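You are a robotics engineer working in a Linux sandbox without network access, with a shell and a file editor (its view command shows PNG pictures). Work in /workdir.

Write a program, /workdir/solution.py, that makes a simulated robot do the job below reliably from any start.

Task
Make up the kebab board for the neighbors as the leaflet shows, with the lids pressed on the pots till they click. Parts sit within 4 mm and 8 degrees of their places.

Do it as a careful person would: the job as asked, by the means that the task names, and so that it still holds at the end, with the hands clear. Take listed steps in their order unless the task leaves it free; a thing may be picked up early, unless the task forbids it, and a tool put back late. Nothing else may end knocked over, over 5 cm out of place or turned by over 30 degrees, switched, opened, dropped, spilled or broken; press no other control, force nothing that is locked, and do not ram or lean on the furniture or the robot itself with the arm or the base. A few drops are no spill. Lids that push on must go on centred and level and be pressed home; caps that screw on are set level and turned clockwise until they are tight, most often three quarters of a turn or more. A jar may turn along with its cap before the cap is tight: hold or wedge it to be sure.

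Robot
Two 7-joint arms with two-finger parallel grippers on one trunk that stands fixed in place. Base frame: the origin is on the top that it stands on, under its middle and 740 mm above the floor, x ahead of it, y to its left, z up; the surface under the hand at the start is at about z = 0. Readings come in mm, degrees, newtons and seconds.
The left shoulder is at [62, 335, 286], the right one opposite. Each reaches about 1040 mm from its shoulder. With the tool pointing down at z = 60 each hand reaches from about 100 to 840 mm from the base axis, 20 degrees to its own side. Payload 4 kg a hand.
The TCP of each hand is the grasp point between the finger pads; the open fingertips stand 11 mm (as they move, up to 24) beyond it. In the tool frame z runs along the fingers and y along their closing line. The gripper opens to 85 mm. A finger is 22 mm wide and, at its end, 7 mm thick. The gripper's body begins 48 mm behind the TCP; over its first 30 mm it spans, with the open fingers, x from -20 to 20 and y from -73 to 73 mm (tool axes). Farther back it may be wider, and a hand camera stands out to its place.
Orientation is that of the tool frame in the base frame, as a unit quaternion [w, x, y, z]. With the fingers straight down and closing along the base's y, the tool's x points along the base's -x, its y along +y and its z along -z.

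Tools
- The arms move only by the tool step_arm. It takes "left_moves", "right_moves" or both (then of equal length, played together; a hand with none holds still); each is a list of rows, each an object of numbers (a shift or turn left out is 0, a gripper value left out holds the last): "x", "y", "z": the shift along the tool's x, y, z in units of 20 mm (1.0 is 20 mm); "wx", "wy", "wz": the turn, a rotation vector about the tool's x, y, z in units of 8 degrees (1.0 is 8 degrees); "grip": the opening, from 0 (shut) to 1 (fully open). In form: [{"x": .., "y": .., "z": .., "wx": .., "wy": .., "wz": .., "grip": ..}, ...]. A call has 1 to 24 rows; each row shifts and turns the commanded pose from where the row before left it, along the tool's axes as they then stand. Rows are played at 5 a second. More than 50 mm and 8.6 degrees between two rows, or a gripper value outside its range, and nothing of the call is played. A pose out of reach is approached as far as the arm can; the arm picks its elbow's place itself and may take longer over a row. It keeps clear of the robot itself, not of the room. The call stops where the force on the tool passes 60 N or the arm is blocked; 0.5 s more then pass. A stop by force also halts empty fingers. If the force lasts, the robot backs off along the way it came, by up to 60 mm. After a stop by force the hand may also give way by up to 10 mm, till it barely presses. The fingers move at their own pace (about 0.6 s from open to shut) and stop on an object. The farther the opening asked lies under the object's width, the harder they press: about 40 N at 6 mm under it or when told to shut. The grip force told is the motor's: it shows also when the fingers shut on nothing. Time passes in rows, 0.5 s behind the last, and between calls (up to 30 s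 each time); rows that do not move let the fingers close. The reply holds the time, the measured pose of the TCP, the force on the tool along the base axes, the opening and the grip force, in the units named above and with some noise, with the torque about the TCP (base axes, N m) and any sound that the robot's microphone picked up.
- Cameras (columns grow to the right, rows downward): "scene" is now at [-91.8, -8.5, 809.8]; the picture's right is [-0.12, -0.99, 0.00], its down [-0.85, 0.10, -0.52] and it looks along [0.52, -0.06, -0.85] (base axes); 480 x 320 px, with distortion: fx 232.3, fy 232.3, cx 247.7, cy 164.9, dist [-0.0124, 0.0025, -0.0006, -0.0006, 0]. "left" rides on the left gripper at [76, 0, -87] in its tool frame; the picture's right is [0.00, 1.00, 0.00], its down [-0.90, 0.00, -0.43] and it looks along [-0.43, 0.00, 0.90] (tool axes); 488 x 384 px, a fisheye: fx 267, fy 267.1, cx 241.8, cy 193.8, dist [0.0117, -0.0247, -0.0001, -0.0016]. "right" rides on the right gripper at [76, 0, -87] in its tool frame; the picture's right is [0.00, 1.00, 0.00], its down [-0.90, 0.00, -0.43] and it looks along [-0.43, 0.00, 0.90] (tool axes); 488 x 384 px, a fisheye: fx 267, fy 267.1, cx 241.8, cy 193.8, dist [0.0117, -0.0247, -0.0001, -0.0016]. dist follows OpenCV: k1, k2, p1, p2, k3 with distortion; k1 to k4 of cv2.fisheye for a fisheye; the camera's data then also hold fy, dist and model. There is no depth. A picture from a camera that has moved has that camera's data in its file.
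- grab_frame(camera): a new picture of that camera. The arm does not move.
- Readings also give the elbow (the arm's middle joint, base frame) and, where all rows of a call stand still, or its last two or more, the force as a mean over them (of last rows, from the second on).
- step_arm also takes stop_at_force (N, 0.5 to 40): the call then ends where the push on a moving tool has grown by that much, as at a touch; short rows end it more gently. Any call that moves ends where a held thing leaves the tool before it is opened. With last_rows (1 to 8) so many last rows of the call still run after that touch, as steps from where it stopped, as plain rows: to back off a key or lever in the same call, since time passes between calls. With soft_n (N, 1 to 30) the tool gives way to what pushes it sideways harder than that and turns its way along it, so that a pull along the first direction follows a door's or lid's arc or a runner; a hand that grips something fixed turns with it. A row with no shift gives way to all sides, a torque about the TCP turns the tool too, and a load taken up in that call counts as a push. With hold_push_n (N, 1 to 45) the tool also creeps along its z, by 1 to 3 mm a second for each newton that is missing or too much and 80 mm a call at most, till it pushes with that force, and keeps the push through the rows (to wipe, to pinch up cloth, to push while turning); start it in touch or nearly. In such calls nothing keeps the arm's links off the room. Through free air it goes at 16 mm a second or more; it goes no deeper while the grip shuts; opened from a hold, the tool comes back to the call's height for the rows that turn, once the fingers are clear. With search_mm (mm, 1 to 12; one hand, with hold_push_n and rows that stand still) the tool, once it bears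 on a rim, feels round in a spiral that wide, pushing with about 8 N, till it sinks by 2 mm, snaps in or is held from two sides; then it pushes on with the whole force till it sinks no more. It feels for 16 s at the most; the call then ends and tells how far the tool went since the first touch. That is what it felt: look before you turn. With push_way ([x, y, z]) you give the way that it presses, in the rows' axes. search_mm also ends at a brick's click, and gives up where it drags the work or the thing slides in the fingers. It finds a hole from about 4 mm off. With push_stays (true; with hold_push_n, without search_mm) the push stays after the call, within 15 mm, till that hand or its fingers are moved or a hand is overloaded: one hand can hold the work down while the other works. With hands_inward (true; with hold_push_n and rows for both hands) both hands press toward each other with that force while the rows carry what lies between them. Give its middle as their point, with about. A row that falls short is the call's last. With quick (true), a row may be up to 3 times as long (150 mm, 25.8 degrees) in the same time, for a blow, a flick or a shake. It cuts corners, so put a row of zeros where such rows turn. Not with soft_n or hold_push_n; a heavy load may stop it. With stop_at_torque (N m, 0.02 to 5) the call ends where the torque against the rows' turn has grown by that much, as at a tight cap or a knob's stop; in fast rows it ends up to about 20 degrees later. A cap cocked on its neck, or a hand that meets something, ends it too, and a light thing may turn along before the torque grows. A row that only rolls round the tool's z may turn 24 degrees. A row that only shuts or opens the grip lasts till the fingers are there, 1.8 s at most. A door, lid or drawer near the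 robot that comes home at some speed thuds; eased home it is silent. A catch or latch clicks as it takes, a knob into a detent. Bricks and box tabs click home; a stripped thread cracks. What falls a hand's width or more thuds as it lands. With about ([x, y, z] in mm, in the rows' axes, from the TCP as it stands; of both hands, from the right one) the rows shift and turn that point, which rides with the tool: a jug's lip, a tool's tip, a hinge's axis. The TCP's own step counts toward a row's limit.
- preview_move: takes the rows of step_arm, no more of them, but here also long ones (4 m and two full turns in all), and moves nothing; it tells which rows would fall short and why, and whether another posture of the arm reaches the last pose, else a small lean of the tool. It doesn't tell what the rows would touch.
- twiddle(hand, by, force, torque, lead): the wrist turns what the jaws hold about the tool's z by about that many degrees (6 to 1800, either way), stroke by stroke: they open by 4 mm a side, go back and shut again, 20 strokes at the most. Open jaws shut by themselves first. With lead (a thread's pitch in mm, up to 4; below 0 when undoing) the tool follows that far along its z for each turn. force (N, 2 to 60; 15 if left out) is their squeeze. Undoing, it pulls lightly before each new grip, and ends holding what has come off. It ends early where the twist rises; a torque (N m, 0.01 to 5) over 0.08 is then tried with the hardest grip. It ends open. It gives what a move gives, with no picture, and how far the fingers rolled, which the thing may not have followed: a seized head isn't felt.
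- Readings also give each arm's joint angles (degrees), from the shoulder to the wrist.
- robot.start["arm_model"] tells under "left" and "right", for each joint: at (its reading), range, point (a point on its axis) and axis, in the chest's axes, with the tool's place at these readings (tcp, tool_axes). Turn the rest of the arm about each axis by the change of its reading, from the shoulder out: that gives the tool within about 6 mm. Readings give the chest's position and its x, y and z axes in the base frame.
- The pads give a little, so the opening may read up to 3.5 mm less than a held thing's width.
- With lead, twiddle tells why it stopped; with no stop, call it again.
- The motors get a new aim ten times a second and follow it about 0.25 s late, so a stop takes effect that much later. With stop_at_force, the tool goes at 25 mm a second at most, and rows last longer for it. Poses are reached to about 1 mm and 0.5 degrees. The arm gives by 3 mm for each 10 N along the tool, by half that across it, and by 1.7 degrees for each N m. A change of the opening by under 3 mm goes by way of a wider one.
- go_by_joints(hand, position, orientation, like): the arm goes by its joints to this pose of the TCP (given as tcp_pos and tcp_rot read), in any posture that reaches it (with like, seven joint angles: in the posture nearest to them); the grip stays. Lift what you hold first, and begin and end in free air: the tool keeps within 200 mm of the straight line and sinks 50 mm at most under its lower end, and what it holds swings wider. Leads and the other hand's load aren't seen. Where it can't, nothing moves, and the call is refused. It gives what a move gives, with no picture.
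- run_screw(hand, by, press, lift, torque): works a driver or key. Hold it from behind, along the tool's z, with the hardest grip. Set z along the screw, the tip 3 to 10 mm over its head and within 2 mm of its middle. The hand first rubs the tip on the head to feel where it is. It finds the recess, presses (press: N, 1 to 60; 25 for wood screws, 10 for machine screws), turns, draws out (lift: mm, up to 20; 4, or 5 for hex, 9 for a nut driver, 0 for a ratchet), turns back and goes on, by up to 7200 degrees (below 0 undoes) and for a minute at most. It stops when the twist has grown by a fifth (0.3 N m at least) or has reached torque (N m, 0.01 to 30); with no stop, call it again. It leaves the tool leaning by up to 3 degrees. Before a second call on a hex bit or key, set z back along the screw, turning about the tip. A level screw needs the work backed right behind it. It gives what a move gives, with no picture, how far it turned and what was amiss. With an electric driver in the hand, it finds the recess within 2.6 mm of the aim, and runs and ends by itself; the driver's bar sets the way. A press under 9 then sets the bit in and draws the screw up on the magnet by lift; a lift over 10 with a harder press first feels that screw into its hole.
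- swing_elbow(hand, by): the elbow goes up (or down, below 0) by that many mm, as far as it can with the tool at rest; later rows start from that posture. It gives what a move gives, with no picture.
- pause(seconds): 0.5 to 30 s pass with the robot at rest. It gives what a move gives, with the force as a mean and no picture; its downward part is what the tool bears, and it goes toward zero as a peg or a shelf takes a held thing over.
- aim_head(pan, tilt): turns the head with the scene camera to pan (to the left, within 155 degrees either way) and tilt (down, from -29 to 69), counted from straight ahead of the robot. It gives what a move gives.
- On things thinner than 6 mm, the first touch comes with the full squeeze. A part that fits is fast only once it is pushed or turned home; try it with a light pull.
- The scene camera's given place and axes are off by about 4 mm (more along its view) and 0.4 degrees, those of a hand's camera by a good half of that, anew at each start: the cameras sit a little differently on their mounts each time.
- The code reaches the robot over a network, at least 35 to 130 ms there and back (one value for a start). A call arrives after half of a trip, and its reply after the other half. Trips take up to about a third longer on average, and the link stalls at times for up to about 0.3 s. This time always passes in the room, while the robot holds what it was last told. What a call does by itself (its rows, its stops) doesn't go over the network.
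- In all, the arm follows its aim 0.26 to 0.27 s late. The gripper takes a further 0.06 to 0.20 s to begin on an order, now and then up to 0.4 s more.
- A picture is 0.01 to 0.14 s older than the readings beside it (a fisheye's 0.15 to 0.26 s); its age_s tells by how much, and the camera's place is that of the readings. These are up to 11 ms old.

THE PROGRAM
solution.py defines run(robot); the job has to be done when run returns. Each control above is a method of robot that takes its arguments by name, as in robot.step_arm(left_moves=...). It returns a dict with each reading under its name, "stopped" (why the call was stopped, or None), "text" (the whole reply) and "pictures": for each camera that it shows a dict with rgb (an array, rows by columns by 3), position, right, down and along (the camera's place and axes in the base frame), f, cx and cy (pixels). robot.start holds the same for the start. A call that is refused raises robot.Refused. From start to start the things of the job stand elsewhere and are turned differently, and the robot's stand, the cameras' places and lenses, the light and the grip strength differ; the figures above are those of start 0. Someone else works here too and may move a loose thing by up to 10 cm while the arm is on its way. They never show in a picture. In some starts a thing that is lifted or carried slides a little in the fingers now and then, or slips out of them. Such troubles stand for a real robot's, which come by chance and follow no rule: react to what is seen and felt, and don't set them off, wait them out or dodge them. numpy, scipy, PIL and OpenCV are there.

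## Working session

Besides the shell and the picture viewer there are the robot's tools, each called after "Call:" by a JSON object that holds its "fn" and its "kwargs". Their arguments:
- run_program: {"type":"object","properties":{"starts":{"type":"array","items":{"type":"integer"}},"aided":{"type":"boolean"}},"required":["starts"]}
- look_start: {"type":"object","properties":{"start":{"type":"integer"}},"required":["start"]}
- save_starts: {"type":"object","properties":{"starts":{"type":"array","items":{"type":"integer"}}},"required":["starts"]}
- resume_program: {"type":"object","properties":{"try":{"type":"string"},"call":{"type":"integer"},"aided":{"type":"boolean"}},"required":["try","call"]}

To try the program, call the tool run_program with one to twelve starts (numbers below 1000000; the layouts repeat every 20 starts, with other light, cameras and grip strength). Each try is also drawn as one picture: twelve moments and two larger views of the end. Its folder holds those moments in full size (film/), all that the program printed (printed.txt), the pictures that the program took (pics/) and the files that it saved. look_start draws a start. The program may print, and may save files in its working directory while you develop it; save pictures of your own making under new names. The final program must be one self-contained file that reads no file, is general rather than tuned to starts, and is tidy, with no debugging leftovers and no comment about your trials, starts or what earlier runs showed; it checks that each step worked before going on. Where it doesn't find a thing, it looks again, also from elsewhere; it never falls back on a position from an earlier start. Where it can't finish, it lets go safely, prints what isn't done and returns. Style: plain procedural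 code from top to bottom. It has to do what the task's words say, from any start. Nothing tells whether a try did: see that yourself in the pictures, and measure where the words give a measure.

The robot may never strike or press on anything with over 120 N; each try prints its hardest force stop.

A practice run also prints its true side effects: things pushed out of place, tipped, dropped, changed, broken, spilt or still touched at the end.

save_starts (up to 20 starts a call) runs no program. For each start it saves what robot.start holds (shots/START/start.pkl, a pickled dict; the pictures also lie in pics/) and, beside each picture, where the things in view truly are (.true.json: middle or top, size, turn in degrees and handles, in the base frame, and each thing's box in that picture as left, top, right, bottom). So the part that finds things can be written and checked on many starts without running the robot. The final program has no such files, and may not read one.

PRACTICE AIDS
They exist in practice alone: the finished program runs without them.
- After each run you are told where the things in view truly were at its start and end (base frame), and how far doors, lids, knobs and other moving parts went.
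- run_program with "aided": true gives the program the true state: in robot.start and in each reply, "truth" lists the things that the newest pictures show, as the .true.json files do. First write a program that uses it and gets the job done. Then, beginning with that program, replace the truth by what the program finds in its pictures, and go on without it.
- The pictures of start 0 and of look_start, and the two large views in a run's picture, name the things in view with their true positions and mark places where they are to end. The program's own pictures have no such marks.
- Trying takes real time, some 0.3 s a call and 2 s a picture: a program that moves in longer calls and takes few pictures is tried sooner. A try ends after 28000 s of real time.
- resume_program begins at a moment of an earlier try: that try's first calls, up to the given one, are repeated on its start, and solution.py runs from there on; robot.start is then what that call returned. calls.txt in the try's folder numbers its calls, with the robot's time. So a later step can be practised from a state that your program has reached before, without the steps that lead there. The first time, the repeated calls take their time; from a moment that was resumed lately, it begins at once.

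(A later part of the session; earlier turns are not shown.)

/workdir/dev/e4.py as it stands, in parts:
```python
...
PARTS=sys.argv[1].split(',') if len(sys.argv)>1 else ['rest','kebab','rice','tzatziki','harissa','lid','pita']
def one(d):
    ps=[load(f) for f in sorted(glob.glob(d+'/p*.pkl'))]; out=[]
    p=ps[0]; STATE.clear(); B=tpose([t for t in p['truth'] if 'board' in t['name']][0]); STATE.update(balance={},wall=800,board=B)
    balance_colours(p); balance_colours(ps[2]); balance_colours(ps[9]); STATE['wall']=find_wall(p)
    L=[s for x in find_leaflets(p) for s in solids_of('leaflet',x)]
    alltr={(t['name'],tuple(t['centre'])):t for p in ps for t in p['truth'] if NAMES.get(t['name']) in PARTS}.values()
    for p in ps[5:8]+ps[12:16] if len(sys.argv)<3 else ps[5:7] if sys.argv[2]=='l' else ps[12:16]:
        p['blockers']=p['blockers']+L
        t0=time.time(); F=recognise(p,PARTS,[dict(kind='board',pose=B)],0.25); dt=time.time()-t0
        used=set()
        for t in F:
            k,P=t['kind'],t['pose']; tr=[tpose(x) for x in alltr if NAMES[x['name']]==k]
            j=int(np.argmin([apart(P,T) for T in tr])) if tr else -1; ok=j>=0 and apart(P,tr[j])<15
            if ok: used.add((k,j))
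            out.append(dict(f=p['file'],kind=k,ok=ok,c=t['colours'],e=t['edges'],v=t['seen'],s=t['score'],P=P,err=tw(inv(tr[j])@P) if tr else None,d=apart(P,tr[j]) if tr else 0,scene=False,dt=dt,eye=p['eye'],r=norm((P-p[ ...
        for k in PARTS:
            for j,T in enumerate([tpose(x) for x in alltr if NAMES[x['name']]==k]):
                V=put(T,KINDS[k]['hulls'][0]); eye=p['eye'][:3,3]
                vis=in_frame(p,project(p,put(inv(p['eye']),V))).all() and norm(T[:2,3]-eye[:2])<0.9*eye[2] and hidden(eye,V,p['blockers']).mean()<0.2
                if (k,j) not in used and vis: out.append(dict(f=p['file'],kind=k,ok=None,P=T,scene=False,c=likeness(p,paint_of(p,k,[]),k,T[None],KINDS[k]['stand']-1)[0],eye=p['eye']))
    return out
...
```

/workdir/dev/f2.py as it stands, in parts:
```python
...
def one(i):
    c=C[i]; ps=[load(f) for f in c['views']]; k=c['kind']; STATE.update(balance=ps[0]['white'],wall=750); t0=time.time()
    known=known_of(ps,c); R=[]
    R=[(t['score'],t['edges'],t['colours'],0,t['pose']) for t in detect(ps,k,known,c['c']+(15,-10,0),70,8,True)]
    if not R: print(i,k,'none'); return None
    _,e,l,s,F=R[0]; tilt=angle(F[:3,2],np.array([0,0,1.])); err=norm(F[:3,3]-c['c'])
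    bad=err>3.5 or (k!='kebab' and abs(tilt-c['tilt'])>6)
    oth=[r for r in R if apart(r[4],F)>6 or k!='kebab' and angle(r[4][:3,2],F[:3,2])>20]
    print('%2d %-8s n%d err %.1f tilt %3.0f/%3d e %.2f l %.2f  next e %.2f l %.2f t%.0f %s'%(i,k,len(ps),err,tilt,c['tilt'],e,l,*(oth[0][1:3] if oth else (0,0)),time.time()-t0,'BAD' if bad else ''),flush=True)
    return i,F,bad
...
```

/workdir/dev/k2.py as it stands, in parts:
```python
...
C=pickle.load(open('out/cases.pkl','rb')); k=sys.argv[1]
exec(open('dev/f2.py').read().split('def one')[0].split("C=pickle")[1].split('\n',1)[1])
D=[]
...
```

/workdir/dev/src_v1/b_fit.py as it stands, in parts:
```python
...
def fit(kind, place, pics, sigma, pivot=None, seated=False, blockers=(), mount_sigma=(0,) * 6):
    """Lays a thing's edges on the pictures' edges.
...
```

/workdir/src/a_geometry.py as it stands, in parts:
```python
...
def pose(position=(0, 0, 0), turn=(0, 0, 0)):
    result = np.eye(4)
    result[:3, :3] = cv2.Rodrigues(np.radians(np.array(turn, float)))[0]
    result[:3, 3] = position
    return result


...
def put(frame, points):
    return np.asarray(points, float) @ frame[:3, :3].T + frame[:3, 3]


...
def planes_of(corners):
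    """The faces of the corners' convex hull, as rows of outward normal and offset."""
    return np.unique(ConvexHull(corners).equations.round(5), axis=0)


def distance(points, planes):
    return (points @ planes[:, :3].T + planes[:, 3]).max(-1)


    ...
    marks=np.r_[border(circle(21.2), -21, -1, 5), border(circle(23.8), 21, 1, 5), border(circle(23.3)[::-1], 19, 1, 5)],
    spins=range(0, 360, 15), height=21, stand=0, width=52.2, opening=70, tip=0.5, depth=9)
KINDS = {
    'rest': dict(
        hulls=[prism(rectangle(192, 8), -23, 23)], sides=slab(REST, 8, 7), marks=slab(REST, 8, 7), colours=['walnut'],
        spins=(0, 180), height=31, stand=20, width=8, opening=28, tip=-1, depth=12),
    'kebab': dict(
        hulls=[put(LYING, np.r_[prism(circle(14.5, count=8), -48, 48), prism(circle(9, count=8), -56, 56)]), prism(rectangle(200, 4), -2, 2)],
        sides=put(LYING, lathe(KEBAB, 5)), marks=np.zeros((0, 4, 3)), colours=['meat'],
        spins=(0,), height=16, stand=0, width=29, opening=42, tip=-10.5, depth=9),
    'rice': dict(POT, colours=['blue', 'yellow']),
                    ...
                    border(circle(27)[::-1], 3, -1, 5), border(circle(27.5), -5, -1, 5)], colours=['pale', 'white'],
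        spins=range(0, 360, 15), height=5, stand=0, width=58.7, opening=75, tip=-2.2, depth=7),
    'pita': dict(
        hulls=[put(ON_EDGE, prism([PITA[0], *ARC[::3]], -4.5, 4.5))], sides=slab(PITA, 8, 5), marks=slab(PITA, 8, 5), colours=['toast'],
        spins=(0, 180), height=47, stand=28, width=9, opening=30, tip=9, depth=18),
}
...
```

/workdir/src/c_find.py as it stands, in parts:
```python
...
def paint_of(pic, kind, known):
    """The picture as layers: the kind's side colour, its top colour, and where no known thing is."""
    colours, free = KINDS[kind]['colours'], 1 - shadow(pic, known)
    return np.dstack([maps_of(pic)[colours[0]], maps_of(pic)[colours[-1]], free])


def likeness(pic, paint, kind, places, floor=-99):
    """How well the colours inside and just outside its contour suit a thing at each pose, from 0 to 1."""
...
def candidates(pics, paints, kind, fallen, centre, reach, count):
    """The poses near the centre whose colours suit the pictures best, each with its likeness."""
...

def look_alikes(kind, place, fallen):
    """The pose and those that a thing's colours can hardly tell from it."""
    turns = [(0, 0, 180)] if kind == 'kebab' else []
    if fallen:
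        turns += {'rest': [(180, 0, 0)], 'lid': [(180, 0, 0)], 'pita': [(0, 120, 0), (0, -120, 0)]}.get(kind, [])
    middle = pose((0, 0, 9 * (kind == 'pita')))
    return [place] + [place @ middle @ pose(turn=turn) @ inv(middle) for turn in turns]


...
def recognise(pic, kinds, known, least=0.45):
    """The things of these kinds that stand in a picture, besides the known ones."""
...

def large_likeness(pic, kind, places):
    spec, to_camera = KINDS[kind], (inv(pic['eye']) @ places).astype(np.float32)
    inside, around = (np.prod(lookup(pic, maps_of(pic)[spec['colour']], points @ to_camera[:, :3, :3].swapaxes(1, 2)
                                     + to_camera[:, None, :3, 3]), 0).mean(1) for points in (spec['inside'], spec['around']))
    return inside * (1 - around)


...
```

View /workdir/out/a.png

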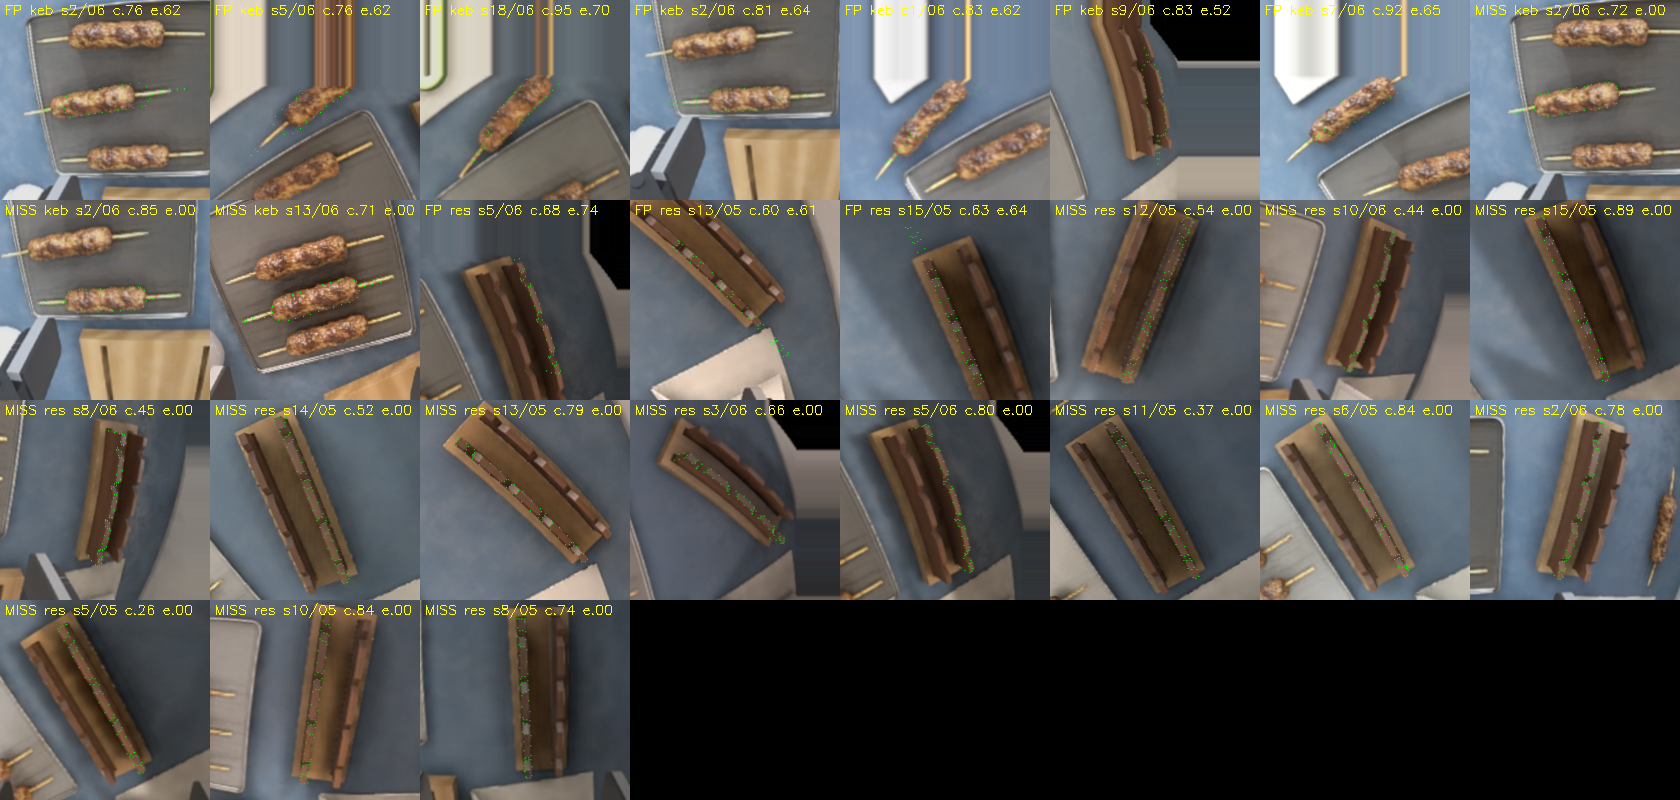

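```bash
cd /workdir && python3 - <<'E'
s=open('src/c_find.py').read()
a=s.index("def look_alikes"); b=s.index("def large_likeness")
s=s[:a]+'''def look_alikes(kind, fallen):
    """The changes of a thing's pose that its colours hardly show."""
    changes = {'rest': [pose((x, 0, 0)) for x in (-50, -30, -15, 15, 30, 50)],
               'kebab': [pose((x, 0, 0)) for x in (-24, -12, 12, 24)] + [pose(turn=(0, 0, 180))]}.get(kind, [])
    if fallen and kind in ('rest', 'lid'):
        changes.append(pose(turn=(180, 0, 0)))
    if fallen and kind == 'pita':
        changes += [pose((0, 0, 9), (0, turn, 0)) @ pose((0, 0, -9)) for turn in (120, -120)]
    return changes


def judge(pics, paints, kind, start, fallen):
    """Fits a thing to the pictures from a first guess, and scores it by its edges and colours."""
    spec = KINDS[kind]
    swing = 230 / norm(spec['hulls'][0], axis=1).max()
    floor = -99 if fallen else spec['stand'] - 1
    sigma = (3, 3, 1.5 * (kind == 'kebab'), 0, 0, swing * (len(spec['spins']) < 3))
    place, edges, seen, _ = fit(kind, start, pics, (3, 3, 3, 8, min(swing, 6), min(swing, 6)) if fallen else sigma, floor=floor)
    colours = np.mean([likeness(pic, paint, kind, place[None], floor)[0] for pic, paint in zip(pics, paints)])
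    return dict(kind=kind, pose=place, step=None, fallen=fallen, edges=edges, colours=colours, seen=seen, misses=0,
                score=edges * (colours + 0.5) / 1.5 * min(1, 0.6 + 0.6 * seen))


def overlap(a, b):
    return any(distance(put(inv(one['pose']), other['pose'][:3, 3]), planes_of(KINDS[one['kind']]['hulls'][0])) < 8
               for one, other in ((a, b), (b, a)))


def by_score(things):
    return sorted(things, key=lambda thing: -thing['score'])


def detect(pics, kind, known, centre, reach, fallen=False, hints=()):
    """The things of a kind that the pictures show near the centre, besides the known ones; the surest first."""
    paints, found = [paint_of(pic, kind, known) for pic in pics], []
    starts = [place for colours, place in candidates(pics, paints, kind, fallen, centre, reach, 7) if colours > 0.3]
    for thing in by_score(judge(pics, paints, kind, start, fallen) for start in [*hints, *starts]):
        if thing['score'] > 0.25 and not any(overlap(thing, other) for other in found):
            for change in look_alikes(kind, fallen):
                thing = by_score([thing, judge(pics, paints, kind, thing['pose'] @ change, fallen)])[0]
            found.append(thing)
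    return by_score(found)


def convincing(thing):
    return thing['edges'] > KINDS[thing['kind']]['least'] and thing['colours'] > 0.35 and thing['score'] > 0.42


'''+s[b:]
open('src/c_find.py','w').write(s)
s=open('src/a_geometry.py').read()
s=s.replace("height=21, stand=0, width=52.2","height=21, stand=0, least=0.5, width=52.2")
s=s.replace("height=31, stand=20,","height=31, stand=20, least=0.56,").replace("height=16, stand=0,","height=16, stand=0, least=0.62,").replace("height=5, stand=0,","height=5, stand=0, least=0.66,").replace("height=47, stand=28,","height=47, stand=28, least=0.58,")
open('src/a_geometry.py','w').write(s)
s=open('dev/e4.py').read()
s=s.replace("def one(d):","""def recognise(pic,kinds,known,least):
    eye=pic['eye'][:3,3]; sure=[]
    for t in by_score([t for k in kinds for t in detect([pic],k,known,eye,1.1*eye[2])]):
        if convincing(t) and not any(overlap(t,o) for o in known+sure): sure.append(t)
    return sure
def one(d):""")
open('dev/e4.py','w').write(s)
s=open('dev/f2.py').read()
s=s.replace("70,8,True)","70,True)")
open('dev/f2.py','w').write(s)
E
time python3 dev/e4.py rest,kebab l; time python3 dev/f2.py | awk '{print}' | cut -c1-100
```

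```text
rest TP 70 c [0.4  0.52 0.79] e [0.6  0.68 0.75] s [0.44 0.51 0.64] d [ 0.56 12.08] | FP 3 e [0.57 0.6  0.61] s [0.43 0.46 0.47] >.45 1 miss 10 dt 5.5 
kebab TP 142 c [0.71 0.87 0.92] e [0.67 0.76 0.79] s [0.5  0.71 0.75] d [1.35 5.05] | FP 0 e  s  >.45 0 miss 1 dt 5.6 flips 40
29 harissa  n3 err 6.5 tilt 146/180 e 0.39 l 0.77  next e 0.00 l 0.00 t6 BAD
38 harissa  n3 err 1.2 tilt   1/  0 e 0.75 l 0.76  next e 0.00 l 0.00 t6 
55 harissa  n3 err 0.9 tilt   1/  0 e 0.69 l 0.55  next e 0.00 l 0.00 t6 
63 harissa  n3 err 1.0 tilt   0/  0 e 0.74 l 0.75  next e 0.00 l 0.00 t6 
10 kebab    n3 err 0.4 tilt  82/  0 e 0.70 l 0.91  next e 0.00 l 0.00 t7 
 1 kebab    n3 err 0.4 tilt  85/ 34 e 0.73 l 0.91  next e 0.53 l 0.71 t7 
19 kebab    n3 err 0.5 tilt  69/ 78 e 0.66 l 0.91  next e 0.00 l 0.00 t6 
28 kebab    n3 err 0.6 tilt 162/  0 e 0.71 l 0.91  next e 0.00 l 0.00 t6 
37 kebab    n3 err 0.4 tilt  60/ 34 e 0.67 l 0.75  next e 0.00 l 0.00 t6 
45 kebab    n3 err 1.5 tilt  60/109 e 0.65 l 0.84  next e 0.00 l 0.00 t7 
54 kebab    n3 err 0.4 tilt  72/ 34 e 0.61 l 0.74  next e 0.00 l 0.00 t6 
62 kebab    n3 err 0.9 tilt  85/ 34 e 0.70 l 0.90  next e 0.00 l 0.00 t6 
 3 lid      n3 err 0.6 tilt   0/  0 e 0.90 l 1.00  next e 0.48 l 0.74 t6 
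 7 lid      n3 err 0.6 tilt   0/  0 e 0.88 l 1.00  next e 0.46 l 0.34 t6 
16 lid      n1 err 3.6 tilt 178/180 e 0.74 l 0.98  next e 0.55 l 0.71 t1 BAD
12 lid      n3 err 0.9 tilt   7/  7 e 0.74 l 0.95  next e 0.00 l 0.00 t6 
21 lid      n3 err 0.7 tilt 180/180 e 0.72 l 0.97  next e 0.00 l 0.00 t6 
25 lid      n3 err 0.7 tilt   0/  0 e 0.82 l 0.99  next e 0.00 l 0.00 t6 
30 lid      n3 err 0.8 tilt   0/  0 e 0.86 l 0.87  next e 0.42 l 0.79 t6 
34 lid      n3 err 0.9 tilt   0/  0 e 0.89 l 0.91  next e 0.45 l 0.51 t6 
39 lid      n3 err 0.6 tilt   0/  0 e 0.83 l 1.00  next e 0.00 l 0.00 t7 
47 lid      n3 err 0.5 tilt 179/180 e 0.65 l 0.90  next e 0.00 l 0.00 t6 
51 lid      n3 err 1.1 tilt 179/180 e 0.64 l 0.92  next e 0.00 l 0.00 t6 
56 lid      n3 err 0.5 tilt  12/ 12 e 0.79 l 0.77  next e 0.00 l 0.00 t6 
64 lid      n3 err 0.4 tilt   0/  0 e 0.87 l 0.92  next e 0.40 l 0.50 t7 
 4 pita     n3 err 1.8 tilt  57/ 57 e 0.64 l 0.94  next e 0.00 l 0.00 t7 
 6 pita     n3 err 2.7 tilt  51/ 57 e 0.58 l 0.77  next e 0.00 l 0.00 t7 BAD
13 pita     n3 err 0.6 tilt  56/ 57 e 0.73 l 0.73  next e 0.00 l 0.00 t7 
15 pita     n3 err 1.5 tilt 102/100 e 0.70 l 0.86  next e 0.53 l 0.80 t7 
22 pita     n3 err 1.4 tilt  76/ 77 e 0.74 l 0.96  next e 0.00 l 0.00 t7 
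24 pita     n3 err 67.8 tilt  77/ 90 e 0.78 l 0.84  next e 0.65 l 0.90 t7 BAD
31 pita     n3 err 1.1 tilt  91/ 90 e 0.69 l 0.90  next e 0.39 l 0.70 t7 
33 pita     n3 err 1.0 tilt  91/ 90 e 0.76 l 0.94  next e 0.53 l 0.72 t7 
40 pita     n3 err 0.5 tilt 101/ 99 e 0.73 l 0.92  next e 0.00 l 0.00 t7 
42 pita     n3 err 1.4 tilt  57/ 57 e 0.69 l 0.69  next e 0.00 l 0.00 t7 
48 pita     n3 err 0.9 tilt  64/ 65 e 0.69 l 0.96  next e 0.00 l 0.00 t7 
50 pita     n3 err 1.5 tilt  92/ 90 e 0.76 l 0.99  next e 0.00 l 0.00 t7 
57 pita     n3 err 10.3 tilt  67/ 57 e 0.50 l 0.70  next e 0.00 l 0.00 t7 BAD
65 pita     n3 err 0.5 tilt 103/101 e 0.73 l 0.87  next e 0.00 l 0.00 t7 
59 pita     n3 err 1.2 tilt  90/ 90 e 0.69 l 0.97  next e 0.00 l 0.00 t7 
67 pita     n3 err 1.3 tilt 137/137 e 0.73 l 0.78  next e 0.00 l 0.00 t7 
 0 rest     n3 err 0.3 tilt  90/ 90 e 0.74 l 0.81  next e 0.00 l 0.00 t13 
 5 rest     n3 err 0.5 tilt  90/ 90 e 0.71 l 0.58  next e 0.48 l 0.44 t14 
 9 rest     n3 err 1.1 tilt  91/ 92 e 0.67 l 0.65  next e 0.00 l 0.00 t12 
14 rest     n3 err 7.6 tilt 106/ 90 e 0.58 l 0.60  next e 0.43 l 0.47 t14 BAD
18 rest     n3 err 0.6 tilt  41/ 42 e 0.71 l 0.73  next e 0.00 l 0.00 t13 
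23 rest     n3 err 0.9 tilt  55/ 55 e 0.74 l 0.67  next e 0.00 l 0.00 t12 
27 rest     n3 err 0.4 tilt  89/ 90 e 0.76 l 0.82  next e 0.43 l 0.60 t14 
32 rest     n3 err 123.8 tilt  90/ 90 e 0.81 l 0.75  next e 0.45 l 0.55 t13 BAD
36 rest     n3 err 0.7 tilt   0/  0 e 0.71 l 0.78  next e 0.00 l 0.00 t12 
41 rest     n3 err 0.4 tilt 112/110 e 0.56 l 0.65  next e 0.00 l 0.00 t13 
44 rest     n3 err 0.2 tilt   0/  0 e 0.67 l 0.75  next e 0.00 l 0.00 t15 
49 rest     n3 err 4.6 tilt 101/ 82 e 0.62 l 0.82  next e 0.00 l 0.00 t15 BAD
53 rest     n3 err 0.5 tilt  89/ 90 e 0.74 l 0.89  next e 0.52 l 0.79 t17 
58 rest     n3 err 0.7 tilt  70/ 70 e 0.70 l 0.88  next e 0.00 l 0.00 t15 
61 rest     n3 err 0.8 tilt  72/ 73 e 0.69 l 0.69  next e 0.43 l 0.49 t17 
66 rest     n3 err 0.7 tilt 178/180 e 0.75 l 0.83  next e 0.00 l 0.00 t15 
 8 rice     n3 err 0.3 tilt  82/ 83 e 0.71 l 0.63  next e 0.00 l 0.00 t7 
11 rice     n3 err 0.5 tilt 178/180 e 0.69 l 0.93  next e 0.00 l 0.00 t7 
26 rice     n3 err 0.2 tilt 179/180 e 0.73 l 0.93  next e 0.00 l 0.00 t6 
35 rice     n2 err 0.9 tilt 178/180 e 0.76 l 0.98  next e 0.00 l 0.00 t4 
43 rice     n3 err 1.0 tilt   1/  0 e 0.72 l 0.70  next e 0.00 l 0.00 t7 
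52 rice     n3 err 0.5 tilt   0/  0 e 0.74 l 0.69  next e 0.00 l 0.00 t6 
60 rice     n3 err 0.8 tilt  83/ 83 e 0.64 l 0.87  next e 0.00 l 0.00 t6 
68 rice     n3 err 1.0 tilt   0/  0 e 0.77 l 0.74  next e 0.00 l 0.00 t6 
17 tzatziki n3 err 1.2 tilt  82/ 83 e 0.59 l 0.86  next e 0.00 l 0.00 t6 
20 tzatziki n3 err 0.9 tilt  82/ 83 e 0.66 l 0.80  next e 0.00 l 0.00 t5 
46 tzatziki n3 err 0.7 tilt 180/180 e 0.69 l 0.94  next e 0.00 l 0.00 t5 
real	2m4.355s
user	3m56.469s
sys	0m3.166s

real	4m36.223s
user	8m33.357s
sys	0m28.109s
```

```bash
cd /workdir && python3 - <<'E'
s=open('src/c_find.py').read()
s=s.replace("""    return changes


def judge""","""    if fallen and kind != 'kebab':
        changes += [pose(turn=side * axis) for side in (20, -20, 10, -10) for axis in np.eye(3)[:1 if kind == 'rest' else 2]]
    return changes


def judge""")
s=s.replace("if thing['score'] > 0.25 and not any(overlap(thing, other) for other in found):","if thing['score'] > 0.25 and len(found) < (2 if fallen else 6) and not any(overlap(thing, other) for other in found):")
open('src/c_find.py','w').write(s)
E
time python3 dev/f2.py 29,57,14,49,6,16,41,17| cut -c1-100
```

```text
16 lid      n1 err 2.1 tilt 178/180 e 0.75 l 0.99  next e 0.00 l 0.00 t2 
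29 harissa  n3 err 0.9 tilt 178/180 e 0.68 l 0.91  next e 0.00 l 0.00 t6 
 6 pita     n3 err 1.9 tilt  57/ 57 e 0.67 l 0.81  next e 0.00 l 0.00 t8 
57 pita     n3 err 14.9 tilt  55/ 57 e 0.53 l 0.73  next e 0.00 l 0.00 t10 BAD
14 rest     n3 err 0.5 tilt  93/ 90 e 0.65 l 0.61  next e 0.00 l 0.00 t16 
41 rest     n3 err 0.4 tilt 112/110 e 0.56 l 0.65  next e 0.00 l 0.00 t14 
17 tzatziki n3 err 0.9 tilt  81/ 83 e 0.59 l 0.86  next e 0.00 l 0.00 t6 
49 rest     n3 err 2.5 tilt  90/ 82 e 0.63 l 0.81  next e 0.00 l 0.00 t12 BAD
real	0m40.443s
user	1m14.496s
sys	0m4.344s
```

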